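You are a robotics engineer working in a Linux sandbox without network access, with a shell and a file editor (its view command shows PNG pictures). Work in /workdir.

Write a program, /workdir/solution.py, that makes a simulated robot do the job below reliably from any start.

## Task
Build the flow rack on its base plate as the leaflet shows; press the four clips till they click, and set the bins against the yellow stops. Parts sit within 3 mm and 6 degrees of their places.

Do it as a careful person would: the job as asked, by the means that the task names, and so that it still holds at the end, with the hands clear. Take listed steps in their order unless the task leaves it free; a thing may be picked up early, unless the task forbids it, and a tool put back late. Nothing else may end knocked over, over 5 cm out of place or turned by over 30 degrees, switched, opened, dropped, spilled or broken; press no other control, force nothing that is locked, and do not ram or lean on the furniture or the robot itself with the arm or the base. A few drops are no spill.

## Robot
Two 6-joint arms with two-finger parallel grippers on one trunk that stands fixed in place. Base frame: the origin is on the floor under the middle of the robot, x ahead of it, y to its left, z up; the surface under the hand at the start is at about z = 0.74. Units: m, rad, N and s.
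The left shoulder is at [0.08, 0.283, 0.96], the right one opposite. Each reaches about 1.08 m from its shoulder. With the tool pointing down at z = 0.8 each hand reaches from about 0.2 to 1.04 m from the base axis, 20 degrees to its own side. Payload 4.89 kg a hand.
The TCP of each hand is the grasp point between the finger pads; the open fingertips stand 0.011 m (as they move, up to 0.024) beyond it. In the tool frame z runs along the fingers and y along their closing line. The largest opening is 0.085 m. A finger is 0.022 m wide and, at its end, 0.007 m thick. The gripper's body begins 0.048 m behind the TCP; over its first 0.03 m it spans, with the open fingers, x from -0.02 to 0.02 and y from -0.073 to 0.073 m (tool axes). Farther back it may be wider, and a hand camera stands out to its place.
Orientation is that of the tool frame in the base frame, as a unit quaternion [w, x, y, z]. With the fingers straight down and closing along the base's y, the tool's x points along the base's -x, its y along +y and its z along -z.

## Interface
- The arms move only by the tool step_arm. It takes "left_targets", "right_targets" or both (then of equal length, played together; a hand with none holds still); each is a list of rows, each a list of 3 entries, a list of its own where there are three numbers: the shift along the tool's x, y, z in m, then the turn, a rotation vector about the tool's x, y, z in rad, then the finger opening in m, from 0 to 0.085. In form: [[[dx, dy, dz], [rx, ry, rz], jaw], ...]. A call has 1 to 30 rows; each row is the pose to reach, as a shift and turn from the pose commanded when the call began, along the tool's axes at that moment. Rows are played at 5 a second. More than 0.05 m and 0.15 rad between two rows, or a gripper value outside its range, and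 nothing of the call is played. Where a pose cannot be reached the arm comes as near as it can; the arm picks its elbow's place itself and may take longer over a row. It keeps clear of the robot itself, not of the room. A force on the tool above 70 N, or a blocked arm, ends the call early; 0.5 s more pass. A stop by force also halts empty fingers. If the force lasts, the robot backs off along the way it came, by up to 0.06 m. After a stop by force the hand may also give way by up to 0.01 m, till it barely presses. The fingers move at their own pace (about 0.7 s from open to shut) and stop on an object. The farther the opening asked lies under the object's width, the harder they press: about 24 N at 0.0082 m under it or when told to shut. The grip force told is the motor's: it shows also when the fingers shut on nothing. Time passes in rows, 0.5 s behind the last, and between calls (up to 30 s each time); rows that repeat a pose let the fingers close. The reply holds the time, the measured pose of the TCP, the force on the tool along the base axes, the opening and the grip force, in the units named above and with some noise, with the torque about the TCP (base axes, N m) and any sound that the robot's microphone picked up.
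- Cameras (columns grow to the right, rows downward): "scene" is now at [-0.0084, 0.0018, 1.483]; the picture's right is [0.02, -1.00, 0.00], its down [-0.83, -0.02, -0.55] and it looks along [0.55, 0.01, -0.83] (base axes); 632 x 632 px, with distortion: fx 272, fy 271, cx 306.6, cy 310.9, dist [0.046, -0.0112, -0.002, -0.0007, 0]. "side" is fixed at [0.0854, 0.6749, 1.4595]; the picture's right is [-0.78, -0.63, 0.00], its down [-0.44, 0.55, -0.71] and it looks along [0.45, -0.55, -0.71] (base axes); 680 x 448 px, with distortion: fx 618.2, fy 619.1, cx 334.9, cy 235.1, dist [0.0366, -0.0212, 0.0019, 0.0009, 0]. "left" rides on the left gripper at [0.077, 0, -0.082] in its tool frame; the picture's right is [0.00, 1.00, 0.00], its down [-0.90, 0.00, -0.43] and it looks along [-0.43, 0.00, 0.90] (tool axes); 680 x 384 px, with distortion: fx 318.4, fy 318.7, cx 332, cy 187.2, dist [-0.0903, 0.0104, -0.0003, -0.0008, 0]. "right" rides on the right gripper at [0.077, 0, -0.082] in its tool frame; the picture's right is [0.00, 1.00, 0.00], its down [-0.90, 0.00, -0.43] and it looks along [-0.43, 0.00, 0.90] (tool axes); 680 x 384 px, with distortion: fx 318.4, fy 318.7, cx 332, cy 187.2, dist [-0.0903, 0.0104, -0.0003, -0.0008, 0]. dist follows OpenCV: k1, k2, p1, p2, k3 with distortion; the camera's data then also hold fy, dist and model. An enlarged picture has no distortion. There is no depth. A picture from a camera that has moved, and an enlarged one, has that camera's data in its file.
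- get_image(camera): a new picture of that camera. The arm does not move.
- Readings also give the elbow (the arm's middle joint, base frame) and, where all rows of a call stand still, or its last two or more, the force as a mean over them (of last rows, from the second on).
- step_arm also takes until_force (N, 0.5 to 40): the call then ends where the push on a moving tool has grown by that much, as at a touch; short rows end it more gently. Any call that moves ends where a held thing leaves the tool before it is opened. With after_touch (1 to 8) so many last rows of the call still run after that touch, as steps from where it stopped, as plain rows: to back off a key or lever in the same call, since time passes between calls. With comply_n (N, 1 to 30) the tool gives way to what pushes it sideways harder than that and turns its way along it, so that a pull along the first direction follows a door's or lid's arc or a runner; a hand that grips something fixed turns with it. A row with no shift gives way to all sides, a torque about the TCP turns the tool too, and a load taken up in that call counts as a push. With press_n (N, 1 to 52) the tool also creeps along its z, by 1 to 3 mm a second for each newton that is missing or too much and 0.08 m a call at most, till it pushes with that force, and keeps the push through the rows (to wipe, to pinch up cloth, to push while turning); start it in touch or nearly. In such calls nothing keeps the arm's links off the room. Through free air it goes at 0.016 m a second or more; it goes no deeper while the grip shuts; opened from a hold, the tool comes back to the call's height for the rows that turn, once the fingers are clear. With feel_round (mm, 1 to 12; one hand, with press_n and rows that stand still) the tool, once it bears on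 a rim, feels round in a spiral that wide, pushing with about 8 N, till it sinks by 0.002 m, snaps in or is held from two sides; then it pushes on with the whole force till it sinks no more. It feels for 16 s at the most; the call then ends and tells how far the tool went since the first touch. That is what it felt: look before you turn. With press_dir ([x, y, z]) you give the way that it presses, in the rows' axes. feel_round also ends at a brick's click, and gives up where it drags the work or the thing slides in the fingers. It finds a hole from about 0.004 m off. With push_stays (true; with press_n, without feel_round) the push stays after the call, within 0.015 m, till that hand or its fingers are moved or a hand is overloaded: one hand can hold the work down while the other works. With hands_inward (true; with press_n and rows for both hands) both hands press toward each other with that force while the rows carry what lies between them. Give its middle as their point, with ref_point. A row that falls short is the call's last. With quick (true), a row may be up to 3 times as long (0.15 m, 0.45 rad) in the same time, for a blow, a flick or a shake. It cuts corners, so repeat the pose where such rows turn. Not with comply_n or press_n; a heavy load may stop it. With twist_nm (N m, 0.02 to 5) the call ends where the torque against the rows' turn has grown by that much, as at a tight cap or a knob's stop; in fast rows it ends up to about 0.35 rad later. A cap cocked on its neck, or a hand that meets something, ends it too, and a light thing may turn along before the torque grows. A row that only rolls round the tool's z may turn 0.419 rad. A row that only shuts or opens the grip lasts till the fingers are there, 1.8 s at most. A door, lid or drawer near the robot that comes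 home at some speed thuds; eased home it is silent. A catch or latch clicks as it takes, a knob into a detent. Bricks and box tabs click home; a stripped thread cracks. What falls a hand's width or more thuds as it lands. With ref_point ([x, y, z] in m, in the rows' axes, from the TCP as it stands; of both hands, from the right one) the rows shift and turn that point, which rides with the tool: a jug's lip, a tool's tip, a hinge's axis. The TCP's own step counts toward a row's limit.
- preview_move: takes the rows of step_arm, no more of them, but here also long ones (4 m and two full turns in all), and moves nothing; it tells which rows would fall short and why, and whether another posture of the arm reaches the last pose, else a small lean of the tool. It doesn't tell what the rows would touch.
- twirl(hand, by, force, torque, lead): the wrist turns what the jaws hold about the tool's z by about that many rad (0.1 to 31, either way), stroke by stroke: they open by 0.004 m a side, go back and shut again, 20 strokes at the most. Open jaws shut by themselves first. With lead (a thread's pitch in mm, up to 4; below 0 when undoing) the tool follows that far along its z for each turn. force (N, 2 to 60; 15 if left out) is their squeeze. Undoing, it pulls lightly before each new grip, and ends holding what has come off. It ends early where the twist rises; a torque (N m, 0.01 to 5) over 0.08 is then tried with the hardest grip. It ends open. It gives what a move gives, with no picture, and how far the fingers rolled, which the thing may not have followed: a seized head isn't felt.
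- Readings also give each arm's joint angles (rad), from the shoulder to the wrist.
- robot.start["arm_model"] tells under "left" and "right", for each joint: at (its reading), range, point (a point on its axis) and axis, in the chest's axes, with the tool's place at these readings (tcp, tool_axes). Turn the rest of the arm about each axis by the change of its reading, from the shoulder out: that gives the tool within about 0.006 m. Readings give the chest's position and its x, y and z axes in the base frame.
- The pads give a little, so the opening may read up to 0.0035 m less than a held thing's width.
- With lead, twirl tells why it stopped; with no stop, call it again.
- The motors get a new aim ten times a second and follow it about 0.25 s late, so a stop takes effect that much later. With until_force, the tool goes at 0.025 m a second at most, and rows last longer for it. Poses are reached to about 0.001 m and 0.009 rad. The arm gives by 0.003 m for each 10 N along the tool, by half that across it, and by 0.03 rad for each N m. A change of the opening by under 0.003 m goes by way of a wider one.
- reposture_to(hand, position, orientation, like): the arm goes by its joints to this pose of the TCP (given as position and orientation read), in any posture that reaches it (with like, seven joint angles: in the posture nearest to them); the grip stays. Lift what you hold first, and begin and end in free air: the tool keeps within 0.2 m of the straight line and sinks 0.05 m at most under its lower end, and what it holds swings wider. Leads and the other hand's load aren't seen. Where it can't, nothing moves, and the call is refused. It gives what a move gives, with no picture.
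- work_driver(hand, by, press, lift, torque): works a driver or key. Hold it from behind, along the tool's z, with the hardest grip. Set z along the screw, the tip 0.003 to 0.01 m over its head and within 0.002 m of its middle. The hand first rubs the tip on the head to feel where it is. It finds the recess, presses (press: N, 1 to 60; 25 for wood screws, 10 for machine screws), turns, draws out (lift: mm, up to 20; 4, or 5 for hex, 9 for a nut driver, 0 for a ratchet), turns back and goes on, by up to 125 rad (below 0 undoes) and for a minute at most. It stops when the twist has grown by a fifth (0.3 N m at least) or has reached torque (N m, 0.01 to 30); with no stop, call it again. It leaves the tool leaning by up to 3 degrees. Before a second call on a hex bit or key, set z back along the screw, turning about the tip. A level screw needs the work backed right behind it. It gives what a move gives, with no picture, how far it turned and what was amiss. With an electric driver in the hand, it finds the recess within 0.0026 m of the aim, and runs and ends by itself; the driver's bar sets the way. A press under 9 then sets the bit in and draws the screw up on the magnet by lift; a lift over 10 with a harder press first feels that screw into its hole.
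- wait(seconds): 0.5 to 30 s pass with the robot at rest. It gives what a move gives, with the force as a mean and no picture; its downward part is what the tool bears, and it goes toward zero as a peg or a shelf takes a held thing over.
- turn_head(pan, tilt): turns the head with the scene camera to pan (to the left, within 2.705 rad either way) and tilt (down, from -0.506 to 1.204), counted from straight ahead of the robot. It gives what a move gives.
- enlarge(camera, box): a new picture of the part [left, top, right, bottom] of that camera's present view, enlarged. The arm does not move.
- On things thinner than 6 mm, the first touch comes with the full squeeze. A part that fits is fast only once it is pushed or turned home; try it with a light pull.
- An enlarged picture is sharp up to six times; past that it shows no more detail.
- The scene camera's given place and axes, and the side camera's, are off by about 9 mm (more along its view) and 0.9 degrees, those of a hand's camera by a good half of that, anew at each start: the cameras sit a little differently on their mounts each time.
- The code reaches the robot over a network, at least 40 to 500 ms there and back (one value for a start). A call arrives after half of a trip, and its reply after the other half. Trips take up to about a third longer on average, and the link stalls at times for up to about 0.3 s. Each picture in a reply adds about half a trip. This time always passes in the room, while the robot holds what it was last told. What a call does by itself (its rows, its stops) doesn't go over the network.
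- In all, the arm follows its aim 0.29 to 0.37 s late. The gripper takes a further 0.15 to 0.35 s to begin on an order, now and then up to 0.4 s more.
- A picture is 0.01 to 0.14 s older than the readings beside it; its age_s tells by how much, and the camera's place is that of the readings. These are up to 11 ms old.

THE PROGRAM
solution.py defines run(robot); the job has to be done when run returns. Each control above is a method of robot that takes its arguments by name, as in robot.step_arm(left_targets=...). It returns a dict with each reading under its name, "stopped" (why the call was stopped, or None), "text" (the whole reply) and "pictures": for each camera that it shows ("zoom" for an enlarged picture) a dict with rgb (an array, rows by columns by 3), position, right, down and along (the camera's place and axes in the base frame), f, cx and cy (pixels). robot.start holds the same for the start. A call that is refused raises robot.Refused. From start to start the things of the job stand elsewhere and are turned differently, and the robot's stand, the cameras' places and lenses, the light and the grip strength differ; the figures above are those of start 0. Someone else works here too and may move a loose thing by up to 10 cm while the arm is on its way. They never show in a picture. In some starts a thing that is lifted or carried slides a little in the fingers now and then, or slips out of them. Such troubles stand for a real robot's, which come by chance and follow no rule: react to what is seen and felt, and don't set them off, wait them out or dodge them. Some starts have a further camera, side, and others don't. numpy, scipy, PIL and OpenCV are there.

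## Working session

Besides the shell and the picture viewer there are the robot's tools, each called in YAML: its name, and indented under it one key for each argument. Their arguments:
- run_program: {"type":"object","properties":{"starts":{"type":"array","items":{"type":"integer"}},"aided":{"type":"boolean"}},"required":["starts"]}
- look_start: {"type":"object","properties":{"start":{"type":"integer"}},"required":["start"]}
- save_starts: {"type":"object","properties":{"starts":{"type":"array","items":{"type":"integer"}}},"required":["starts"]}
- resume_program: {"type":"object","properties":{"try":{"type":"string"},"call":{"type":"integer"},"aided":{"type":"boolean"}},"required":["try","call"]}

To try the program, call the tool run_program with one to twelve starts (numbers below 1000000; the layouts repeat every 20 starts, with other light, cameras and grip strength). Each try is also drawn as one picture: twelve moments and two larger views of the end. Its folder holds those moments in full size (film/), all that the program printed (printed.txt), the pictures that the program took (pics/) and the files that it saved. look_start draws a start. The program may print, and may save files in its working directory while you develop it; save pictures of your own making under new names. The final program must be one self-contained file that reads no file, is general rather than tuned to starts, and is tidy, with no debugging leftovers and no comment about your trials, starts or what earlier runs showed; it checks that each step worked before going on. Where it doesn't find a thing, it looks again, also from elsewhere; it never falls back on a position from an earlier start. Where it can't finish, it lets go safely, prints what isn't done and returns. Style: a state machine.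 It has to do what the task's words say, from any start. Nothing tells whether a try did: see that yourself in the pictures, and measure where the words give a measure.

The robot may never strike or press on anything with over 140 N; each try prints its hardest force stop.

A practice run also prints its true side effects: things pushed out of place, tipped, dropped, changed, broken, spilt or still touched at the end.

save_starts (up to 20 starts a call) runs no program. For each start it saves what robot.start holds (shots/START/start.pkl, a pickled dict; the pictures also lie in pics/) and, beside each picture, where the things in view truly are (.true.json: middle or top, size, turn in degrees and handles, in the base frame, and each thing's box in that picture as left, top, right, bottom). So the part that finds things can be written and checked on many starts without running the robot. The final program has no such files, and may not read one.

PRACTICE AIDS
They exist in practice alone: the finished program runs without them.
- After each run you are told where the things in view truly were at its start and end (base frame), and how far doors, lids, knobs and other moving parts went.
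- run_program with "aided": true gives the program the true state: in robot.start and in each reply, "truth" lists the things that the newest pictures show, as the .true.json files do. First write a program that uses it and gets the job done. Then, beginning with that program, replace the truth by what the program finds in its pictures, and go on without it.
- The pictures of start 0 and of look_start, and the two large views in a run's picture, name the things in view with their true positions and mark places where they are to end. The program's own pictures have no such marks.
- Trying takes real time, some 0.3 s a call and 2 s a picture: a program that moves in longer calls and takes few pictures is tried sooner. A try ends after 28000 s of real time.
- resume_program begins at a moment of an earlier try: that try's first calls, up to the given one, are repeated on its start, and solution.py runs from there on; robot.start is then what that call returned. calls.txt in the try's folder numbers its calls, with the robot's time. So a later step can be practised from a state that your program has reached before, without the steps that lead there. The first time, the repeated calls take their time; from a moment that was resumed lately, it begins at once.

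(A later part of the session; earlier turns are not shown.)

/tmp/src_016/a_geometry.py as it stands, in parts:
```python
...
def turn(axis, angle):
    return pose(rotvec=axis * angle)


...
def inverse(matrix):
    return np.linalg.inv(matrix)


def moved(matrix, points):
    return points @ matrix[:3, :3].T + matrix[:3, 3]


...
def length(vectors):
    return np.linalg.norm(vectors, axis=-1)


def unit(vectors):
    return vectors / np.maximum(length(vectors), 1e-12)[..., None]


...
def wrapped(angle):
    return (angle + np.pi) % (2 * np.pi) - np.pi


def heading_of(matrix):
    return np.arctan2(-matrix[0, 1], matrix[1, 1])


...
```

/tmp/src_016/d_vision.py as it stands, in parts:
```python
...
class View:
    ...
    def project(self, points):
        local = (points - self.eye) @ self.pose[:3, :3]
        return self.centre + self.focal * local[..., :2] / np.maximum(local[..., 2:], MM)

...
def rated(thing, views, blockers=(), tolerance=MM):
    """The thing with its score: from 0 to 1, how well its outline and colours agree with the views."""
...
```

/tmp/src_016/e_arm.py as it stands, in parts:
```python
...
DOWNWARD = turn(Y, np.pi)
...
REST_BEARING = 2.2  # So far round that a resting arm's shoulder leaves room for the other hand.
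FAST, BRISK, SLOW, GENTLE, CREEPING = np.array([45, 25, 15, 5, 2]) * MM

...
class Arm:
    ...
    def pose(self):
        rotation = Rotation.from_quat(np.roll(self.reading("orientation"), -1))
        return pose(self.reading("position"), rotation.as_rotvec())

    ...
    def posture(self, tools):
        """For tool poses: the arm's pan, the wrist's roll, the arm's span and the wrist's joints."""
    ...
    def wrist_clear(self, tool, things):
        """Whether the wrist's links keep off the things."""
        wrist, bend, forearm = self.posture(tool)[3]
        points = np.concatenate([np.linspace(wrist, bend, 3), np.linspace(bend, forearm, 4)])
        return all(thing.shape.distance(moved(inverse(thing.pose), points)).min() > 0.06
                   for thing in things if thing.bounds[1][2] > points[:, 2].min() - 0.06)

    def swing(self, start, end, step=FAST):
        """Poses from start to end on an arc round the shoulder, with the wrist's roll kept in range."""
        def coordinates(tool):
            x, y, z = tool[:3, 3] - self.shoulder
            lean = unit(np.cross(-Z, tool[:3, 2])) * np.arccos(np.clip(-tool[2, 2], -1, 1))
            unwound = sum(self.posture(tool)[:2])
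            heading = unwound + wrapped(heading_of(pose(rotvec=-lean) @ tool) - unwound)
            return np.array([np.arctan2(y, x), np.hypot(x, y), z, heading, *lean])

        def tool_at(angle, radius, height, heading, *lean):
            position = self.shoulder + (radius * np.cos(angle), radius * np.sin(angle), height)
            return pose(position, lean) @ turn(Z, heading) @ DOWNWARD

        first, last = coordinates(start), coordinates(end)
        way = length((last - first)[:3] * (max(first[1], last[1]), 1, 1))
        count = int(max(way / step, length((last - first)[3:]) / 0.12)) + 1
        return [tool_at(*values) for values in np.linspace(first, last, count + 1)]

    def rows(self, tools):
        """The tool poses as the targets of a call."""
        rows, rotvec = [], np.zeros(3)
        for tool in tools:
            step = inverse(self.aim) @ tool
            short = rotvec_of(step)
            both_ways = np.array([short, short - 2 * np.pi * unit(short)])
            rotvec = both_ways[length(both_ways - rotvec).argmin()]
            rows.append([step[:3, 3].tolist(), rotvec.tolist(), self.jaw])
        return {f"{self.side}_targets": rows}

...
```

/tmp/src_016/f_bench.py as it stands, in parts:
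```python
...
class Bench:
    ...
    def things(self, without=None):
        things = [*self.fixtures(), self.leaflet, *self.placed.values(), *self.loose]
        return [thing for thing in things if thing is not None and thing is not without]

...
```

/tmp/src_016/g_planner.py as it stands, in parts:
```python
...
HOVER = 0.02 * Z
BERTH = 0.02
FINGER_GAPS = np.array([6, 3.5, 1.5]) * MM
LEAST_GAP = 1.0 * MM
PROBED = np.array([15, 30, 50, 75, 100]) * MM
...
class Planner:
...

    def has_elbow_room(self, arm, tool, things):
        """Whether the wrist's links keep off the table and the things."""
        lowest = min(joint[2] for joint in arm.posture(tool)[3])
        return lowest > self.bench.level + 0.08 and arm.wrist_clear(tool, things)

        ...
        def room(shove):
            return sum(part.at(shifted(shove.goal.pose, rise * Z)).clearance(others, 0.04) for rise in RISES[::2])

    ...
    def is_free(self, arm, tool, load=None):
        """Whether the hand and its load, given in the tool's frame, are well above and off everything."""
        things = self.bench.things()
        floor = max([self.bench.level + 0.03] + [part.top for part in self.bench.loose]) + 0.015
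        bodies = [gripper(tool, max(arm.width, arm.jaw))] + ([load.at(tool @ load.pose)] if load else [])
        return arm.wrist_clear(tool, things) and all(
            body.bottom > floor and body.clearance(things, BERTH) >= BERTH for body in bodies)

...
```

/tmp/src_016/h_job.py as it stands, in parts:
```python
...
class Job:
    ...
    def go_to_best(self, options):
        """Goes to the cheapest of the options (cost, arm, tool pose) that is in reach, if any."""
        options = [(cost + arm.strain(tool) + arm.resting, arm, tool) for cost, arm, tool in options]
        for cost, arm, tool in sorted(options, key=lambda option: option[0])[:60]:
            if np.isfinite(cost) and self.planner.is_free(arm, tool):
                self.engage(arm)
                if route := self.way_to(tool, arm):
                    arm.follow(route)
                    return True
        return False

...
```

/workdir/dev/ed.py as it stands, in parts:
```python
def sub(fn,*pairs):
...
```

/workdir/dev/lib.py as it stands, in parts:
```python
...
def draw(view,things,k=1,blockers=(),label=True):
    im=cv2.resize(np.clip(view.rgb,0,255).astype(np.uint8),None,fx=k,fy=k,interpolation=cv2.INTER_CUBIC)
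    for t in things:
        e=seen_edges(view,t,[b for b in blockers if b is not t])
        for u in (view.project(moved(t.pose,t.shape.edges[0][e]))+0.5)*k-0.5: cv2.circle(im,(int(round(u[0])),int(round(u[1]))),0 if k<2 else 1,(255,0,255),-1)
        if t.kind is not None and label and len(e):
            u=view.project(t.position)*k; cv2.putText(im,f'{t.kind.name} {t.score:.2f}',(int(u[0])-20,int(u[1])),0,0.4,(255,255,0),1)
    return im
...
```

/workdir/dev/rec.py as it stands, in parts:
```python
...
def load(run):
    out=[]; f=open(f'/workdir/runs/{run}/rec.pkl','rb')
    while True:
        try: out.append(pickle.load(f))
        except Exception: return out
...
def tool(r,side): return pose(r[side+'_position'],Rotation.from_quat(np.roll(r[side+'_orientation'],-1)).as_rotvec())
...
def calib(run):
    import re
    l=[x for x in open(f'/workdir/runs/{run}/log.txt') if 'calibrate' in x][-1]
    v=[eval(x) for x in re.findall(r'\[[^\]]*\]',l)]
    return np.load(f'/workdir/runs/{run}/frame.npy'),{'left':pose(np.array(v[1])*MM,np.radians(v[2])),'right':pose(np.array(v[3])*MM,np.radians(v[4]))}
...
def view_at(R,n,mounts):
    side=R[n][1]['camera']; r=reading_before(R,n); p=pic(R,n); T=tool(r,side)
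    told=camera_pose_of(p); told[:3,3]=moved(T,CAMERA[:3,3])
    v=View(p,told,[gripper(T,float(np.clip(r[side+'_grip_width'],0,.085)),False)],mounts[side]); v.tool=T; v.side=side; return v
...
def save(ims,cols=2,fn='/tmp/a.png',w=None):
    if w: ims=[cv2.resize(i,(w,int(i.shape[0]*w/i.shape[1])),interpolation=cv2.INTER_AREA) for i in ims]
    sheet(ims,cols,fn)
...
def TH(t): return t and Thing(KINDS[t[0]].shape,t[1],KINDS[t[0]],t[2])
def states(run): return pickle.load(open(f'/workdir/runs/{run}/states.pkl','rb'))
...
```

```bash
cd /workdir/dev && python3 - <<'EOF'
from ed import sub
sub('e_arm.py',
('    def swing(self','    def rows(self'),
'''    def swing(self, start, end, step=FAST):
        """Poses from start to end round the shoulder, with the wrist's roll kept in range.

        A wide swing is made with the arm drawn in, so that it keeps off the room.
        """
        def coordinates(tool):
            x, y, z = tool[:3, 3] - self.shoulder
            lean = unit(np.cross(-Z, tool[:3, 2])) * np.arccos(np.clip(-tool[2, 2], -1, 1))
            unwound = sum(self.posture(tool)[:2])
            heading = unwound + wrapped(heading_of(pose(rotvec=-lean) @ tool) - unwound)
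            return np.array([np.arctan2(y, x), np.hypot(x, y), z, heading, *lean])

        def tool_at(angle, radius, height, heading, *lean):
            position = self.shoulder + (radius * np.cos(angle), radius * np.sin(angle), height)
            return pose(position, lean) @ turn(Z, heading) @ DOWNWARD

        def leg(first, last):
            way = length((last - first)[:3] * (max(first[1], last[1]), 1, 1))
            count = int(max(way / step, length((last - first)[3:]) / 0.12)) + 1
            return [tool_at(*values) for values in np.linspace(first, last, count + 1)]

        ends = [coordinates(start), coordinates(end)]
        (inner, outer), corner = sorted(ends, key=lambda values: values[1]), np.mean(ends, 0)
        if abs(inner[0] - outer[0]) > WIDE_SWING:
            corner = np.array([outer[0], inner[1], corner[2], corner[3] + outer[0] - corner[0], *inner[4:]])
        return leg(ends[0], corner)[:-1] + leg(corner, ends[1])

''',
'FAST, BRISK, SLOW','WIDE_SWING = 1.3\nFAST, BRISK, SLOW')
sub('g_planner.py',
'''        lowest = min(joint[2] for joint in arm.posture(tool)[3])
        return lowest > self.bench.level + 0.08 and arm.wrist_clear(tool, things)''',
'''        x, _, z = moved(inverse(self.bench.frame), np.array(arm.posture(tool)[3])).T
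        return x.max() < BENCH_BACK and z.min() > 0.08 and arm.wrist_clear(tool, things)''',
'''"""Whether the wrist's links keep off the table and the things."""''','''"""Whether the wrist's links keep off the table, the things and whatever is behind the bench."""''',
'BERTH = 0.02\n','BERTH = 0.02\nBENCH_BACK = 0.33\n')
sub('h_job.py','if np.isfinite(cost) and self.planner.is_free(arm, tool):','if np.isfinite(cost) and self.planner.has_elbow_room(arm, tool) and self.planner.is_free(arm, tool):')
sub('g_planner.py','def has_elbow_room(self, arm, tool, things):','def has_elbow_room(self, arm, tool, things=()):')
EOF
./lg.sh 015_start32 1 60 210 | sed -n '1,48p'
```

```text
#5 17+78 calibrateplate [496.0,-289.7,740.2] 0.09 s0.88 [1.3,5.4,1.7] [0.4,0.0,-0.0] [4.8,-1.6,6.2] [0.7,-0.5,0.3]
#35 95+22 survey lack [] rai0.92 cre0.88 red0.87 tra0.85 cre0.84 tra0.81 sad0.79 sig0.77 cli0.77 cli0.76 sad0.76 blu0.76 cli0.74 blu0.73 rai0.73 yel0.71 cli0.71 sad0.69 sad0.67
#53 116+0 choose cream post (back left) right cream post at [444.6,2.3,787.7] -> cream post (back left) h0.0 w28 tilt 0/0 gap 6.0/6.0
#55 116+24 approach s0.84->0.89 [-0.1,-0.4,0.0]
```

```bash
cd /workdir/dev; cat lg.sh; ./lg.sh 015_start32 110 190 200
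```

```text
#!/bin/bash
# lg.sh run from to : condensed log between call numbers
awk -v a=$2 -v b=$3 '{n=substr($1,2)+0; if(substr($1,1,1)!="#" || (n>=a && n<=b)) print}' /workdir/runs/$1/log.txt | grep -v "release  >VERIFY\|carry    $\|grasp    w" | sed 's/  */ /g; s/, /,/g; s/ c[0-9.]* / /' | cut -c1-${4:-170}
#113 254+0 verify >CHOOSE s0.89 [-1.2,-0.2,0.0] [0.0,0.0,-0.0]
#114 254+0 choose blue post (front left) right blue post at [362.8,-309.9,775.2] -> blue post (front left) h0.0 w28 tilt 0/0 gap 6.0/6.0
#116 254+5 approach s0.76->0.81 [-0.2,-0.1,0.0]
#124 272+0 align inhand [1.0,0.2,-1.1] [-0.0,-0.3,0.1] s0.69
#125 272+6 seat off [-0.4,0.0,0.2] [-0.2,0.0,-0.2] F[1.1,0.6,0.6] click False
#129 282+0 verify >CHOOSE s0.88 [-0.7,-0.3,0.0] [0.0,0.0,-0.0]
#130 282+0 choose blue post (front right) right blue post at [222.7,-283.1,775.2] -> blue post (front right) h0.0 w28 tilt 15/15 gap 6.0/6.0
#132 282+4 approach >SEARCH s0.73->0.73 [0.0,0.0,0.0]
#141 examine blue post s0.85 OK s0.75 [222.6,-283.1,775.2] up [-0.0,0.0,1.0]
#135 287+22 search >CHOOSE lack [] 
#147 309+0 choose blue post (front right) right blue post at [222.6,-283.1,775.2] -> blue post (front right) h0.0 w28 tilt 15/15 gap 6.0/6.0
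#149 309+7 approach >SEARCH s0.75->0.75 [0.0,0.0,0.0]
#158 examine blue post s0.81 OK s0.85 [222.9,-283.4,775.2] up [0.0,-0.0,1.0]
#152 316+24 search >CHOOSE lack [] 
#164 340+0 choose blue post (front right) right blue post at [222.9,-283.4,775.2] -> blue post (front right) h0.0 w28 tilt 15/15 gap 6.0/6.0
#166 340+8 approach >SEARCH s0.85->0.85 [0.0,0.0,0.0]
#175 examine blue post s0.71 OK s0.81 [223.0,-283.4,775.2] up [0.0,-0.0,1.0]
#169 348+21 search >CHOOSE lack [] 
#181 368+0 choose blue post (front right) right blue post at [223.0,-283.4,775.2] -> blue post (front right) h0.0 w28 tilt 15/15 gap 6.0/6.0
#183 368+5 approach >SEARCH s0.81->0.81 [0.0,0.0,0.0]
#186 374+25 search >CHOOSE lack [] 
```

```bash
cd /workdir/dev; sed -n 60,90p rec.py; export OMP_NUM_THREADS=1; python3 - <<'EOF'
from rec import *
run='015_start32'; R=load(run); S=states(run); F,M=calib(run)
nm,a,b_=[s for s in S if s[1]['n']==132 and s[0]=='approach'][0]
n=b_['n']; v=view_at(R,n,M); t=TH(a['plan']['part'])
print(n,rated(t,[v]).score, v.rgb.shape)
u=v.project(t.position).astype(int); print(u,v.rgb[u[1],u[0]-60:u[0]+61:8].round())
save([draw(v,[t],2)],1)
EOF
cat ../src/d_vision.py
```

```text
KINDS={k.name:k for k in [*KIT,LEAFLET,PLATE]}
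def TH(t): return t and Thing(KINDS[t[0]].shape,t[1],KINDS[t[0]],t[2])
def states(run): return pickle.load(open(f'/workdir/runs/{run}/states.pkl','rb'))
def bench_of(s,F):
    b=Bench(Thing(PLATE.shape,F,PLATE)); b.loose=[TH(t) for t in s['loose']]; b.placed={PLACES[i]:TH(t) for i,t in s['placed'].items()}; b.leaflet=TH(s['leaflet']); return b
def true_of(R,n,t,lim=0.015):
    c=[np.array(x['centre']) for x in truth(R,n) if NAMES.get(x['name']) is t.kind]
    c=[x for x in c if length(x-t.position)<lim]
    return min(c,key=lambda x:length(x-t.position)) if c else None
def recal(run,R,S):
    F,M0=calib(run)
    if not run.startswith('008'): return F,M0
    class A: pass
    arms={s:A() for s in M0}
    for s in M0: arms[s].mount=M0[s]
    a,b=[(a['n'],b['n']) for nm,a,b in S if nm=='calibrate'][0]
    V=[view_at(R,n,M0) for n in range(a+1,b+1) if R[n][0]=='enlarge']
    return calibrated(Thing(PLATE.shape,F,PLATE),[(arms[v.side],v,F) for v in V],(1,0.7)).pose,{s:arms[s].mount for s in arms}
135 0.25293860744075314 (385, 680, 3)
[346 190] [[51. 75. 91.]
 [49. 71. 88.]
 [26. 33. 36.]
 [39. 37. 36.]
 [35. 35. 32.]
 [34. 32. 30.]
 [32. 31. 29.]
 [32. 31. 28.]
 [30. 29. 26.]
 [28. 27. 24.]
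 [25. 25. 22.]
 [26. 25. 23.]
 [23. 23. 20.]
 [14. 30. 39.]
 [17. 39. 51.]
 [19. 42. 54.]]


# ------------------------------------------------------------------------------------------ vision

COLOURS = ("black", "blue", "green", "grey", "red", "steel", "yellow")
DIRECTIONS = 8
MARGIN = 100
PATCH = 0.06
ON_LEVEL = (0.02, 0.02, 0, 0, 0, 0.3)


def ramp(values, low, high):
    return np.clip((values - low) / (high - low), 0, 1)


def sampled(image, pixels):
    """The image's values at pixels, an array of rows by columns by 2."""
    return cv2.remap(image, pixels.astype(np.float32), None, cv2.INTER_LINEAR)


class View:
    """A picture without distortion, with its camera's pose and the fingers that stand in it.

    The mount is how the camera truly sits against the pose that is told for it.
    """

    def __init__(self, picture, camera_pose, fingers=(), mount=np.eye(4)):
        self.rgb = cv2.GaussianBlur(picture["rgb"].astype(np.float32), (0, 0), 0.8)
        self.focal = picture["f"]
        self.centre = np.array([picture["cx"], picture["cy"]]) - 0.5
        self.size = np.array(self.rgb.shape[1::-1])
        self.told_pose = camera_pose
        self.pose = camera_pose @ mount
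        self.fingers = list(fingers)
        self.coarse = {}
        self.slopes = [cv2.Scharr(self.rgb, -1, *order, scale=1 / 32) for order in ((1, 0), (0, 1))]

    @property
    def eye(self):
        return self.pose[:3, 3]

    def project(self, points):
        local = (points - self.eye) @ self.pose[:3, :3]
        return self.centre + self.focal * local[..., :2] / np.maximum(local[..., 2:], MM)

    def point_at(self, pixel, height):
        """The point at this height that the pixel shows."""
        ray = turned(self.pose, np.append((pixel - self.centre) / self.focal, 1))
        return self.eye + ray * (height - self.eye[2]) / ray[2]

    def scale(self, point):
        """Pixels per metre at the point."""
        return self.focal / max((point - self.eye) @ self.pose[:3, 2], 0.03)

    @cached_property
    def colours(self):
        """For each colour, a picture of how well it matches; the blue table sets the balance."""
        red, green, blue = self.rgb.transpose(2, 0, 1)
        table = (blue > 1.5 * red) & (green > 1.3 * red) & (blue > green) & (blue < 1.45 * green)
        if table.mean() > 0.01:
            gain = np.array([0.53, 1, 1.32]) / np.median(self.rgb[table], 0)
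        else:
            gain = 1 / 120
        balanced = (self.rgb * gain + 0.02).astype(np.float32)
        red, green, blue = balanced.transpose(2, 0, 1)
        warmth, coolness, value = red / green, blue / green, balanced.max(2)
        paleness = balanced.min(2) / value
        violet = coolness + 0.7 * np.maximum(warmth, 0.53)
        grey = ramp(paleness, 0.6, 0.75) * ramp(value, 0.5, 0.7)
        return {"grey": grey, "steel": grey,
                "blue": ramp(violet, 1.77, 1.89) * ramp(warmth, 1.1, 0.95) * ramp(value, 0.25, 0.4),
                "black": ramp(value, 0.8, 0.6) * ramp(warmth, 1.5, 1.25) * ramp(coolness, 0.6, 0.8),
                "red": ramp(warmth, 1.2, 1.5) * ramp(coolness, 0.45, 0.65),
                "yellow": ramp(coolness, 0.88, 0.72) * ramp(warmth, 0.82, 0.95) * ramp(warmth, 1.9, 1.6),
                "green": ramp(warmth, 0.85, 0.72) * ramp(coolness, 1.05, 0.92)}

    @cached_property
    def layers(self):
        """Pictures of the edge strength in each direction, then those of the colours."""
        dx, dy = self.slopes
        xx, yy, xy = (dx * dx).sum(2), (dy * dy).sum(2), (dx * dy).sum(2)
        angle = 0.5 * np.arctan2(2 * xy, xx - yy)
        size = np.maximum(np.sqrt(xx + yy) - 1.5, 0)
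        edges = [size / (size + 6) * np.cos(angle - k * np.pi / DIRECTIONS) ** 8 for k in range(DIRECTIONS)]
        return edges + [self.colours[name] for name in COLOURS]

    def coarse_layers(self, shrink):
        """The layers made smaller, with widened edges and a margin."""
        if shrink not in self.coarse:
            spread = np.ones((2 * int(1.4 * shrink + 0.5) + 1,) * 2)
            layers = [cv2.dilate(layer, spread) for layer in self.layers[:DIRECTIONS]]
            layers = [cv2.resize(layer, None, fx=1 / shrink, fy=1 / shrink, interpolation=cv2.INTER_AREA)
                      for layer in layers + self.layers[DIRECTIONS:]]
            self.coarse[shrink] = np.pad((255 * np.array(layers)).astype(np.uint8),
                                         ((0, 0), (MARGIN, MARGIN), (MARGIN, MARGIN)), constant_values=90)
        return self.coarse[shrink]

    def colour_at(self, points, colour):
        return sampled(self.colours[colour], self.project(points)[None])[0]

    def shows(self, points, blockers=()):
        """Whether each point is in the picture and not behind the fingers or a blocker."""
        pixels = self.project(points)
        seen = ((pixels > 3) & (pixels < self.size - 4)).all(1)
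        rays = unit(points - self.eye)
        for blocker in [*self.fingers, *blockers]:
            near = seen & (length(np.cross(rays, blocker.position - self.eye)) < blocker.shape.radius)
            if near.any():
                seen[near] = ~blocker.hides(points[near] - 4 * MM * rays[near], self.eye, 0.7 * MM)
        return seen

    def edge_matches(self, thing, chosen, reach):
        """For chosen edge points of the thing: the nearby edge pixel, its normal and its strength."""
        points, directions = (values[chosen] for values in thing.shape.edges[:2])
        pixels = self.project(moved(thing.pose, points))
        along = unit(self.project(moved(thing.pose, points + MM * directions)) - pixels)
        normals = along[:, ::-1] * (1, -1)
        steps = np.arange(-np.ceil(reach) - 1, np.ceil(reach) + 2)
        lines = pixels[:, None] + steps[:, None] * normals[:, None]
        slopes = np.stack([sampled(slope, lines) for slope in self.slopes], -1)
        across = length(np.einsum("nscd,nd->nsc", slopes, normals))
        askew = length(np.einsum("nscd,nd->nsc", slopes, along))
        clean = np.maximum(across - 1.5 * askew - 0.5, 0)[:, 1:-1]
        before, here, after = across[:, :-2], across[:, 1:-1], across[:, 2:]
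        strength = clean / (clean + 4) * ((here >= before) & (here > after))
        best = np.argmax(strength * np.exp(-0.5 * (steps[1:-1] / reach) ** 2), 1)
        index = np.arange(len(best)), best
        fraction = 0.5 * (after - before)[index] / np.maximum((2 * here - before - after)[index], 1e-3)
        offsets = steps[1:-1][best] + np.clip(fraction, -0.5, 0.5)
        return pixels + offsets[:, None] * normals, normals, strength[index]


@lru_cache(maxsize=20000)
def facing(shape, eye):
    """Indices of the shape's edge points, of its outline and of its skin points seen from the eye."""
    eye = np.array(eye)
    points, _, first, second = shape.edges
    fronts = [np.sum((eye - points) * normals, 1) > 0 for normals in (first, second)]
    on_outline = fronts[0] != fronts[1]
    creased = fronts[0] & fronts[1] & (np.sum(first * second, 1) < 0.8)
    edges = np.flatnonzero(on_outline | creased)
    edges = edges[~shape.hides(points[edges], eye, -0.05 * MM)]
    points, normals, colours = shape.skin
    squareness = np.sum(unit(eye - points) * normals, 1)
    lots = np.arange(len(points)) * 0.618034 % 1
    skin = np.concatenate([thinned(np.flatnonzero((squareness > lots) & (colours == colour)), 90)
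                           for colour in COLOURS])
    skin = skin[~shape.hides(points[skin], eye, -0.05 * MM)]
    return edges, edges[on_outline[edges]], skin


def without_gloss(shape_pose, shape, skin):
    """The skin points that show their colour: level black mirrors the lamps, steep steel the table."""
    _, normals, colours = shape.skin
    level = normals[skin] @ shape_pose[2, :3] > 0.93
    return skin[colours[skin] != np.where(level, "black", "steel")]


def seen_edges(view, thing, blockers):
    edges = facing(thing.shape, tuple(moved(inverse(thing.pose), view.eye).round(3)))[0]
    return edges[view.shows(moved(thing.pose, thing.shape.edges[0][edges]), blockers)]


def edge_misfit(view, thing_pose, points, targets, normals):
    """How far, in pixels, the model's edge points lie off the picture's edges."""
    return np.sum((view.project(moved(thing_pose, points)) - targets) * normals, 1)


def fit(thing, views, freedom, blockers=(), reaches=(4, 2.5, 1.5, 1), axes=np.eye(4)):
    """The thing moved so that its edges meet those in the views.

    Freedom tells how far it may be off in each of the three shifts and three turns about the axes.
    Edges are sought within each of the reaches (mm) in turn.
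    """
    free = np.flatnonzero(freedom)
    basis = np.diag(np.array(freedom, float))[free]
    change = np.zeros(len(free))
    for reach in reaches:
        now = thing.at(nudged(thing.pose, change @ basis, axes))
        matches = []
        for view in views:
            chosen = seen_edges(view, now, blockers)
            if len(chosen) > 10:
                pixels = max(reach * MM * view.scale(now.position), 1.5)
                matches.append((view, pixels, thing.shape.edges[0][chosen],
                                *view.edge_matches(now, chosen, pixels)))
        for _ in range(3):
            poses = [nudged(thing.pose, (change + step) @ basis, axes)
                     for step in [0, *1e-3 * np.eye(len(free))]]
            normal_matrix, pull = 4 * np.eye(len(free)), -4 * change
            for view, pixels, points, targets, normals, strength in matches:
                misfit, *others = [edge_misfit(view, p, points, targets, normals) for p in poses]
                slopes = (np.array(others) - misfit) / 1e-3
                weights = strength ** 2 / (1 + (misfit / (0.4 * pixels)) ** 2)
                normal_matrix += (slopes * weights) @ slopes.T
                pull -= (slopes * weights) @ misfit
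            change = change + np.linalg.solve(normal_matrix, pull)
    return thing.at(nudged(thing.pose, change @ basis, axes))


def coverage(thing, views, blockers=()):
    """The share of the thing that lies in sight in at least one of the views."""
    points = moved(thing.pose, thinned(thing.shape.skin[0], 60))
    return np.any([view.shows(points, blockers) for view in views], 0).mean()


def rated(thing, views, blockers=(), tolerance=MM):
    """The thing with its score: from 0 to 1, how well its outline and colours agree with the views."""
    shape = thing.shape
    strengths, matches = [np.zeros(8)], {}
    for view in views:
        _, outline, skin = facing(shape, tuple(moved(inverse(thing.pose), view.eye).round(3)))
        seen = outline[view.shows(moved(thing.pose, shape.edges[0][outline]), blockers)]
        if len(seen) < 10:
            continue
        pixels = max(tolerance * view.scale(thing.position), 2)
        targets, normals, strength = view.edge_matches(thing, seen, pixels)
        misfit = edge_misfit(view, thing.pose, shape.edges[0][seen], targets, normals)
        strengths.append(np.minimum(1.6 * strength, 1) * np.exp(-(misfit / pixels) ** 2))
        skin = without_gloss(thing.pose, shape, skin)
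        points, paints = moved(thing.pose, shape.skin[0][skin]), shape.skin[2][skin]
        shown = view.shows(points, blockers)
        for paint in set(paints[shown]):
            matches.setdefault(paint, [1, 1]).extend(view.colour_at(points[shown & (paints == paint)], paint))
    colours = np.prod([ramp(np.mean(values), -0.1, 0.75) for values in matches.values()])
    return Thing(shape, thing.pose, thing.kind, float(np.concatenate(strengths).mean() * colours))


def slide_model(view, thing, headings, reach):
    """The thing at the heading and the place within reach where it best meets a coarse picture."""
    shape = thing.shape
    cell = max(1.2 * MM, shape.radius / 65, reach / 45)
    shrink = max(round(2 * cell * view.scale(thing.position)) / 2, 1)
    half = min(int(reach * view.scale(thing.position) / shrink) + 1, MARGIN // 2 - 1)
    layers = view.coarse_layers(shrink)
    windows = np.lib.stride_tricks.sliding_window_view(layers, (2 * half + 1,) * 2, axis=(1, 2))

    def response(layer, pixels):
        corners = np.round((pixels + 0.5) / shrink - 0.5).astype(int) + MARGIN - half
        columns, rows = np.clip(corners, 0, np.array(windows.shape[2:0:-1]) - 1).T
        return (windows[layer, rows, columns].sum(0, dtype=np.uint16) / 255 + 0.8) / (len(pixels) + 1)

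    best = thing.at(thing.pose)
    for heading in headings:
        trial = nudged(thing.pose, heading * np.eye(6)[5])
        _, outline, skin = facing(shape, tuple((moved(inverse(trial), view.eye) / 0.03).round() * 0.03))
        outline, skin = thinned(outline, 120), thinned(without_gloss(trial, shape, skin), 40)
        scores = response(DIRECTIONS + np.searchsorted(COLOURS, shape.skin[2][skin]),
                          view.project(moved(trial, shape.skin[0][skin])))
        if scores.max() < 0.2:
            break
        if scores.max() < max(best.score, 0.5):
            continue
        points, directions = (values[outline] for values in shape.edges[:2])
        pixels = view.project(moved(trial, points))
        along = view.project(moved(trial, points + MM * directions)) - pixels
        layer = np.round(np.arctan2(-along[:, 0], along[:, 1]) * DIRECTIONS / np.pi).astype(int)
        scores = np.minimum(1.15 * scores, 1) * response(layer % DIRECTIONS, pixels)
        if scores.max() > best.score:
            shift = (np.array(np.unravel_index(scores.argmax(), scores.shape))[::-1] - half) * shrink
            trial[:3, 3] = view.point_at(view.project(thing.position) + shift, thing.position[2])
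            best = Thing(shape, trial, thing.kind, scores.max())
    return best


def search_patch(views, guess, reach=0.65 * PATCH):
    """Rough finds, each with its view, of a thing tilted like the guess, near it and at any heading."""
    kind = guess.kind
    step = min(15 * DEG, max(7 * MM / guess.shape.radius, 3 * DEG))
    up = turned(inverse(guess.pose), Z)
    alike = np.sum(kind.likenesses[:, :3, :3] @ up @ up > 0.999)
    showing = [view for view in views if view.shows(guess.position[None])[0]]
    showing.sort(key=lambda view: np.abs(view.project(guess.position) / view.size - 0.5).max())
    for view in showing[:2]:
        rough = slide_model(view, guess, np.arange(0, 2 * np.pi / alike, step), reach)
        if rough.score > 0.25:
            yield slide_model(view, rough, np.linspace(-step, step, 7), 10 * MM), view


def undrawn(view, things):
    """A picture that is 0 along the edges that the things account for, and 1 elsewhere."""
    picture = np.ones(view.rgb.shape[:2], np.float32)
    for thing in things:
        strokes = np.stack(edge_strokes(view, thing, seen_edges(view, thing, set(things) - {thing})), 1)
        width = round(2.5 * MM * view.focal / length(thing.position - view.eye)) + 2
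        cv2.polylines(picture, strokes.round().astype(np.int32), False, 0, width)
    return picture


def own_evidence(thing, view, others):
    """From 0 to 1, how well the thing's edges show in their weakest direction, apart from the others' edges."""
    seen, pixels = seen_edges(view, thing, others), max(MM * view.scale(thing.position), 2)
    if len(seen) < 10:
        return 0.0
    targets, normals, strength = view.edge_matches(thing, seen, pixels)
    angles = np.arctan2(normals[:, 1], normals[:, 0]) - np.arange(DIRECTIONS)[:, None] * np.pi / DIRECTIONS
    weights = np.cos(angles) ** 8 * sampled(undrawn(view, others), targets[None]) / len(seen)
    return np.min((weights @ np.minimum(1.6 * strength, 1) + 0.008) / (weights.sum(1) + 0.02))


def strangeness(view, things, kind):
    """A picture of how much the things leave unexplained that could be a part of this kind."""
    outside = np.ones(view.rgb.shape[:2], np.float32)
    for thing in things:
        for _, corners in thing.shape.solids[thing.kind in (PLATE, None):]:
            outline = cv2.convexHull(view.project(moved(thing.pose, corners)).round().astype(np.int32))
            cv2.fillConvexPoly(outside, outline, 0.1 if thing.kind is LEAFLET else 0.4)
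    slope = length(np.concatenate(view.slopes, 2))
    sharp = ramp(slope - 1.3 * cv2.GaussianBlur(slope, (0, 0), 3), 0.5, 3)
    colour = kind.shape.solids[0][0]
    scale = view.focal / length(things[0].position - view.eye)
    edges, area = (cv2.GaussianBlur(image * outside, (0, 0), 0.4 * min(kind.shape.radius, 0.05) * scale)
                   for image in (sharp * undrawn(view, things), np.maximum(view.colours[colour], 0.6 * (colour == "steel"))))
    return np.sqrt(edges * area * scale)


def edge_strokes(view, thing, chosen):
    """The pixels where the bits of edge round the chosen edge points begin, and those where they end."""
    points, directions = (values[chosen] for values in thing.shape.edges[:2])
    return [view.project(moved(thing.pose, points + way * thing.shape.spacing * directions)) for way in (-0.5, 0.5)]


def best_of(things):
    return max(things, key=lambda thing: thing.score)


def explained(thing, views, blockers):
    """The length of the pictures' edges that the thing accounts for, counting each edge pixel once."""
    total = 1e-9
    for view in views:
        seen, scale = seen_edges(view, thing, blockers), view.scale(thing.position)
        if len(seen) > 10:
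            pixels = max(0.5 * MM * scale, 1.2)
            targets, normals, strength = view.edge_matches(thing, seen, pixels)
            misfit = edge_misfit(view, thing.pose, thing.shape.edges[0][seen], targets, normals)
            strength *= np.exp(-(misfit / pixels) ** 2)
            ends = edge_strokes(view, thing, seen)
            strokes = targets + np.linspace(-0.5, 0.5, 25)[:, None, None] * (ends[1] - ends[0])
            canvas = np.zeros(view.size)
            np.maximum.at(canvas, tuple(np.clip(strokes.round(), 0, view.size - 1).astype(int).T),
                          strength[:, None])
            total += canvas.sum() / view.focal
    return total


def best_fit(guesses, views, freedom, blockers=(), **options):
    """Of the fits that start from each of the guesses, the one that agrees best with the views."""
    fits = [rated(fit(guess, views, freedom, blockers, **options), views, blockers) for guess in guesses]
    if len(fits) == 1:
        return fits[0]
    return max(fits, key=lambda thing: thing.score ** 0.3 * explained(thing, views, blockers))


def deviation(thing, wanted):
    """How far a part is from a pose, and by what angle, leaving out turns that make no difference."""
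    kind, step = thing.kind, inverse(wanted) @ thing.pose
    if kind.spin_axis is None:
        return min(apart(twin, step) for twin in kind.twins)
    return length(step[:3, 3]), np.arcsin(min(length(np.cross(turned(step, kind.spin_axis), kind.spin_axis)), 1))


def distinct(finds, count):
    """The best finds, leaving out those that repeat a better one."""
    kept = []
    for find in sorted(finds, key=lambda thing: -thing.score):
        if len(kept) < count and not any(np.less(deviation(find, other.pose), (8 * MM, 0.2)).all()
                                         for other in kept):
            kept.append(find)
    return kept


def camera_pose_of(picture):
    axes = np.column_stack([picture[name] for name in ("right", "down", "along")])
    return pose(picture["position"], rotvec_of(axes))


def enlarged(robot, camera, camera_pose, points):
    """An enlarged picture from the camera that takes in the points, as far as its view goes."""
    lens = robot.start["pictures"][camera]
    size = np.array(lens["rgb"].shape[1::-1])
    local = moved(inverse(camera_pose), points)
    pixels = (lens["cx"], lens["cy"]) + lens["f"] * local[:, :2] / np.maximum(local[:, 2:], 0.02)
    low = np.clip(pixels.min(0), 0, size - 60)
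    high = np.clip(pixels.max(0), low + 60, size)
    return robot.enlarge(camera=camera, box=[int(edge) for edge in (*low, *high)])["pictures"]["zoom"]


def around(points, margin):
    """The points, each moved by the margin to four sides."""
    return (np.reshape(points, (-1, 1, 3)) + margin * np.array([X, -X, Y, -Y])).reshape(-1, 3)
```

View /tmp/a.png

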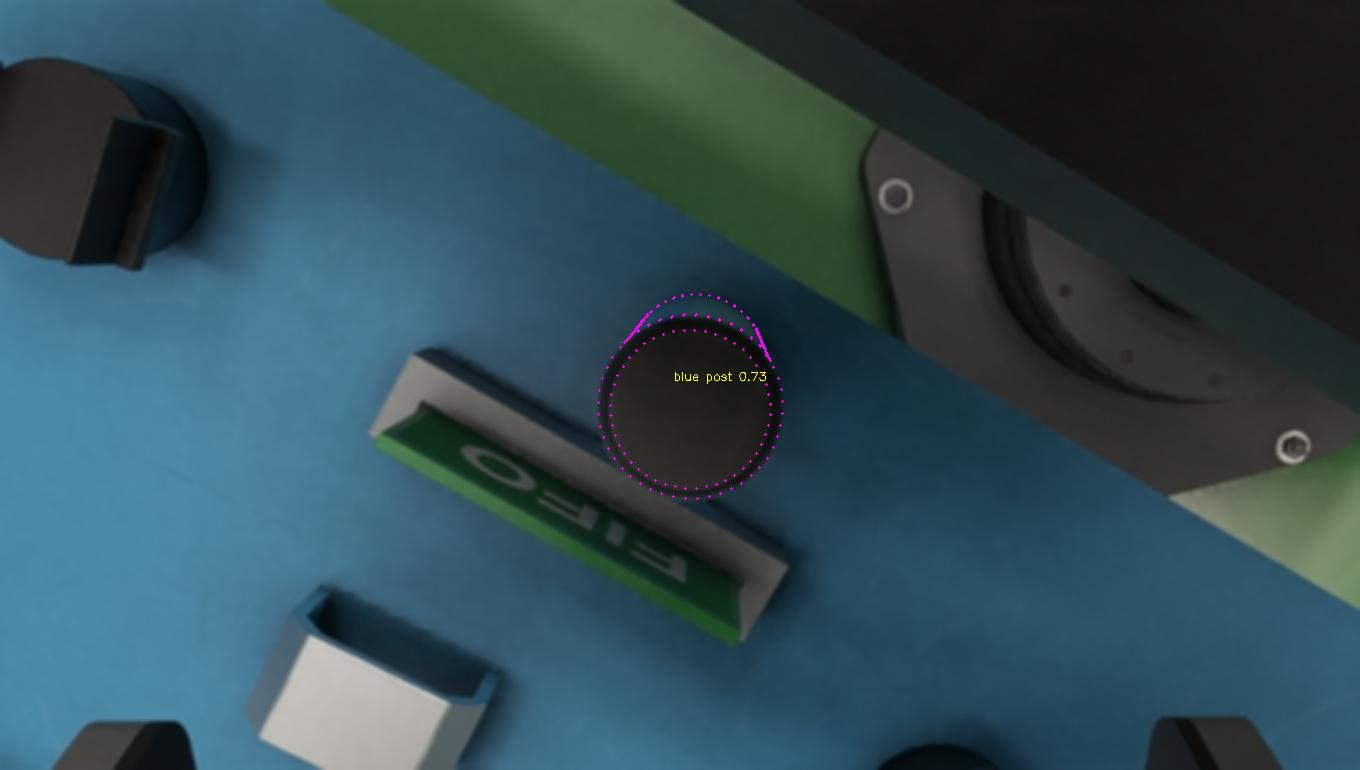

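```bash
cd /workdir/dev; for r in 33 22 36; do echo == $r; n=$(grep -m1 "choose   yellow bin" ../runs/015_start$r/log.txt | awk '{print substr($1,2)}'); ./lg.sh 015_start$r $n 540 170 | cut -c1-150 | grep -v "inspect\|search\|withdraw"; done; ./lg.sh 015_start38 405 440 150
```

```text
== 33
#413 896+0 choose yellow bin (right) right yellow bin at [753.5,-268.7,760.5] -> yellow bin (right) h0.0 w48 tilt 0/11 gap 6.0/6.0
#415 896+5 approach s0.80->0.93 [0.5,-0.4,0.0]
#423 914+0 align inhand [-0.5,0.1,0.8] [0.0,-0.3,-0.2] s0.92
#424 914+6 seat off [-0.1,-0.3,0.7] [0.0,0.4,-0.0] F[0.7,-0.6,2.1] click False
#429 925+0 verify >CHOOSE s0.87 [0.2,0.4,-0.0] [0.0,-0.0,-0.0]
#430 925+0 choose red bin (left) right red bin at [422.7,60.8,760.5] -> red bin (left) h0.0 w48 tilt 0/11 gap 6.0/6.0
#432 925+11 approach s0.89->0.93 [-0.1,-0.1,0.0]
#441 949+0 align inhand [-0.6,0.2,0.6] [0.0,-0.1,-0.0] s0.92
#442 949+6 seat >ALIGN off [7.9,-1.2,38.7] [-0.2,0.0,0.1] F[1.1,-0.6,-0.4] click False
#445 955+0 align inhand [-0.8,0.4,0.4] [0.0,-0.2,-0.0] s0.91
#446 955+6 seat >ALIGN off [6.9,-0.1,40.5] [0.3,0.3,-0.0] F[-0.3,-0.3,-1.1] click False
#449 961+0 align inhand [-0.8,0.2,0.4] [-0.0,-0.3,-0.0] s0.91
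#450 961+7 seat off [0.1,-0.2,0.2] [0.1,-0.2,0.0] F[0.0,1.0,1.6] click False
#455 971+0 verify >CHOOSE s0.87 [0.4,0.3,0.0] [0.0,-0.0,-0.4]
#456 971+0 choose sign (front slot) right sign at [527.7,-165.1,765.5] -> sign (front slot) h0.0 w70 tilt 30/30 gap 6.0/6.0
#458 971+4 approach s0.82->0.83 [-0.3,0.4,0.0]
#467 992+0 align inhand [-1.0,0.1,1.4] [0.0,-0.3,0.2] s0.87
#468 992+7 seat >ALIGN off [20.7,2.0,54.3] [-0.0,-0.1,-0.0] F[-0.2,0.7,1.0] click False
#471 999+0 align inhand [-0.6,0.0,1.3] [-0.0,-0.2,0.3] s0.89
#472 999+7 seat >ALIGN off [19.7,-0.5,54.6] [0.2,0.3,-0.1] F[0.1,0.0,-0.4] click False
#475 1006+0 align inhand [-0.7,-0.2,1.2] [0.0,-0.2,0.2] s0.88
#476 1006+7 seat >ALIGN off [20.6,1.7,56.0] [0.1,0.3,-0.1] F[0.9,-0.1,-0.9] click False
#479 1012+0 align inhand [-0.8,0.0,1.1] [0.0,-0.3,0.2] s0.89
#480 1012+7 seat >ALIGN off [20.0,0.7,54.5] [-0.1,0.2,-0.6] F[-0.3,-0.1,0.2] click False
#483 1020+0 align inhand [-0.7,0.2,1.2] [0.0,-0.2,0.2] s0.89
#484 1020+7 seat >ALIGN off [19.3,-1.5,56.5] [-0.3,-0.1,-0.4] F[-1.2,-0.7,-0.8] click False
#487 1027+0 align inhand [-0.7,-0.1,1.2] [-0.0,-0.3,0.4] s0.88
#488 1027+7 seat >!!Halted: the part does not go in off [18.8,1.0,57.1] [-0.2,0.1,-0.0] F[-0.4,-0.7,-0.1] click False
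#491 1034+1 recover >CARRY 
#495 1043+0 align inhand [-1.5,0.3,1.8] [-0.0,0.5,0.3] s0.89
#496 1043+4 seat off [0.2,0.9,12.8] [-0.0,-0.4,-0.2] F[-0.8,-0.9,1.2] click False
#500 examine sign s0.00 OK s0.89 [527.7,-165.7,766.1] up [0.01,0.0,1.0]
#498 1047+20 release >CHOOSE 
#508 1067+0 choose sign (front slot) right sign at [527.7,-165.7,766.1] -> sign (front slot) h0.0 w70 tilt 29/30 gap 6.0/6.0
#510 1067+9 approach s0.89->0.84 [0.1,0.3,0.0]
#519 1093+0 align inhand [-1.4,0.1,2.2] [-0.0,-0.2,0.5] s0.89
#520 1093+7 seat >ALIGN off [19.8,0.8,55.9] [-0.0,-0.0,-0.1] F[-0.3,-0.4,-0.3] click False
#523 1100+0 align inhand [-1.3,0.1,2.2] [-0.0,-0.2,0.5] s0.89
#524 1100+7 seat >ALIGN off [19.7,2.2,56.1] [-0.4,0.4,0.3] F[-0.3,-0.8,-0.9] click False
#527 1107+0 align inhand [-1.1,0.1,2.0] [-0.0,-0.2,0.5] s0.91
#528 1107+7 seat >ALIGN off [18.0,2.0,54.4] [-0.1,0.4,0.1] F[-0.4,0.4,0.4] click False
#531 1114+0 align inhand [-1.1,0.2,2.0] [0.0,-0.2,0.5] s0.91
#532 1114+6 seat off [0.7,0.8,0.8] [0.2,0.0,0.1] F[-2.2,-1.0,0.2] click False
#536 1124+0 verify >CHOOSE s0.83 [-0.6,-0.7,0.0] [0.0,0.0,-0.0]
#537 1124+0 choose None >INSPECT 
== 22
#371 789+0 choose yellow bin (right) right yellow bin at [691.6,-137.9,759.8] -> yellow bin (right) h0.0 w48 tilt 0/11 gap 6.0/6.0
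#373 789+5 approach s0.87->0.97 [-0.4,-0.1,0.0]
#381 809+0 align inhand [0.3,-0.3,0.4] [-0.0,0.1,-0.0] s0.93
#382 809+7 seat off [-0.8,0.1,0.6] [0.0,-0.2,0.2] F[-0.3,-0.5,0.3] click False
#387 820+0 verify >CHOOSE s0.91 [0.4,-0.4,0.0] [-0.0,-0.0,-0.2]
#388 820+0 choose red bin (left) right red bin at [387.2,168.2,759.8] -> red bin (left) h0.0 w48 tilt 0/11 gap 6.0/6.0
#390 820+12 approach s0.84->0.94 [2.1,0.5,0.0]
#399 845+0 align inhand [-0.8,-0.8,0.0] [0.0,0.0,-0.0] s0.92
#400 845+6 seat >ALIGN off [7.6,-0.2,36.9] [0.3,0.1,-0.3] F[0.1,-0.5,0.8] click False
#403 851+0 align inhand [-0.8,-0.8,0.0] [-0.0,0.0,-0.0] s0.93
#404 851+6 seat >ALIGN off [7.8,0.3,36.4] [0.3,0.1,-0.3] F[-0.3,1.2,0.1] click False
#407 857+0 align inhand [-0.8,-0.8,0.0] [-0.0,0.1,0.0] s0.93
#408 857+6 seat >ALIGN off [7.1,-1.2,37.7] [0.3,0.1,-0.3] F[-0.3,0.2,-0.4] click False
#411 863+0 align inhand [-0.8,-0.8,0.1] [-0.0,0.1,0.0] s0.93
#412 863+7 seat off [0.7,-0.3,-0.1] [-0.1,-0.0,0.1] F[-0.5,0.7,1.4] click False
#417 874+0 verify >CHOOSE s0.89 [0.8,-1.5,0.0] [0.0,0.0,-0.2]
#418 874+0 choose sign (front slot) right sign at [492.9,-59.5,764.8] -> sign (front slot) h0.0 w70 tilt 30/30 gap 6.0/6.0
#420 874+4 approach s0.76->0.84 [-0.9,-0.7,0.0]
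#429 896+0 align inhand [-1.3,-0.3,-0.3] [-0.0,-0.5,-0.1] s0.88
#430 896+6 seat off [-1.2,-1.3,0.1] [-0.0,0.5,-0.2] F[0.5,2.8,1.1] click False
#434 907+17 verify >CHOOSE s0.61 [0.0,-0.1,0.0] [0.0,0.0,-2.4]
#443 924+0 choose None >INSPECT 
== 36
#348 752+0 choose yellow bin (right) right yellow bin at [808.7,-208.6,760.1] -> yellow bin (right) h0.0 w48 tilt 0/11 gap 6.0/6.0
#350 752+6 approach s0.86->0.94 [0.1,0.2,0.0]
#358 773+0 align inhand [-0.2,0.0,0.5] [0.0,0.0,-0.2] s0.91
#359 773+7 seat off [-0.3,-0.3,0.6] [0.3,-0.2,0.1] F[0.6,-0.2,-0.6] click False
#364 784+0 verify >CHOOSE s0.91 [0.3,-1.0,0.0] [0.0,-0.0,0.1]
#365 784+0 choose red bin (left) right red bin at [455.7,172.0,760.1] -> red bin (left) h0.0 w48 tilt 0/11 gap 6.0/6.0
#367 784+12 approach s0.90->0.87 [0.6,0.2,0.0]
#376 809+0 align inhand [-0.1,-0.2,0.5] [0.0,-0.1,-0.1] s0.91
#377 809+6 seat >ALIGN off [7.6,-0.1,36.6] [-0.0,0.3,-0.4] F[0.1,-0.8,-1.3] click False
#380 816+0 align inhand [0.1,-0.2,0.6] [0.0,0.1,-0.0] s0.90
#381 816+7 seat off [-0.4,-0.4,0.5] [0.1,0.3,0.1] F[0.2,0.2,-0.6] click False
#386 827+0 verify >CHOOSE s0.86 [-0.8,-0.9,0.0] [0.0,0.0,0.3]
#387 827+0 choose sign (front slot) right sign at [567.8,-65.5,765.1] -> sign (front slot) h0.0 w70 tilt 30/30 gap 6.0/6.0
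#389 827+5 approach s0.53->0.39 [2.3,-2.5,0.0]
#392 831+7 grasp >!!Halted: the hand touched something on its way w82.4
#394 838+3 recover 
#404 examine sign s0.84 OK s0.88 [563.4,-60.2,765.0] up [-0.0,-0.0,1.0]
#411 870+0 choose sign (front slot) right sign at [563.4,-60.2,765.0] -> sign (front slot) h0.0 w70 tilt 30/30 gap 6.0/6.0
#413 870+13 approach s0.88->0.85 [-0.7,-0.4,0.0]
#423 900+0 align inhand [-0.9,0.1,0.4] [-0.0,-0.4,0.1] s0.89
#424 900+6 seat off [0.7,-0.3,0.6] [0.1,-0.7,0.0] F[2.9,-0.7,1.0] click False
#428 911+0 verify >CHOOSE s0.88 [0.5,0.2,0.0] [0.0,0.0,-0.0]
#429 911+0 choose None >INSPECT 
#405 970+10 choose sign (front slot) left sign at [255.9,-289.9,764.8] -> sign (front slot) h0.0 w70 tilt 30/30 gap 6.0/6.0
#410 981+20 approach s0.84->0.80 [-0.2,0.0,0.0]
#421 1020+0 align inhand [-1.1,0.1,1.1] [0.0,-0.2,0.1] s0.89
#422 1020+9 seat >ALIGN off [19.6,-0.8,56.1] [0.0,0.3,-0.4] F[-0.1,0.5,-0.2] click False
#425 1030+0 align inhand [-1.3,0.4,0.8] [-0.0,-0.3,0.2] s0.88
#426 1030+8 seat off [-0.4,0.6,0.0] [-0.1,0.2,-0.3] F[0.0,-0.3,0.9] click False
#430 1042+0 verify >CHOOSE s0.87 [0.2,-0.9,0.0] [0.0,0.0,-0.4]
#431 1042+0 choose None >INSPECT 
#431 1042+36 inspect cre0.89/0.1 cre0.91/0.6 blu0.87/0.4 blu0.85/0.1 sad0.87/0.6 sad0.80/0.3 sad0.79/0.5 sad0.76/0.4 rai0.85/0.9 rai0.85/0.4 cli0.00/0
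```

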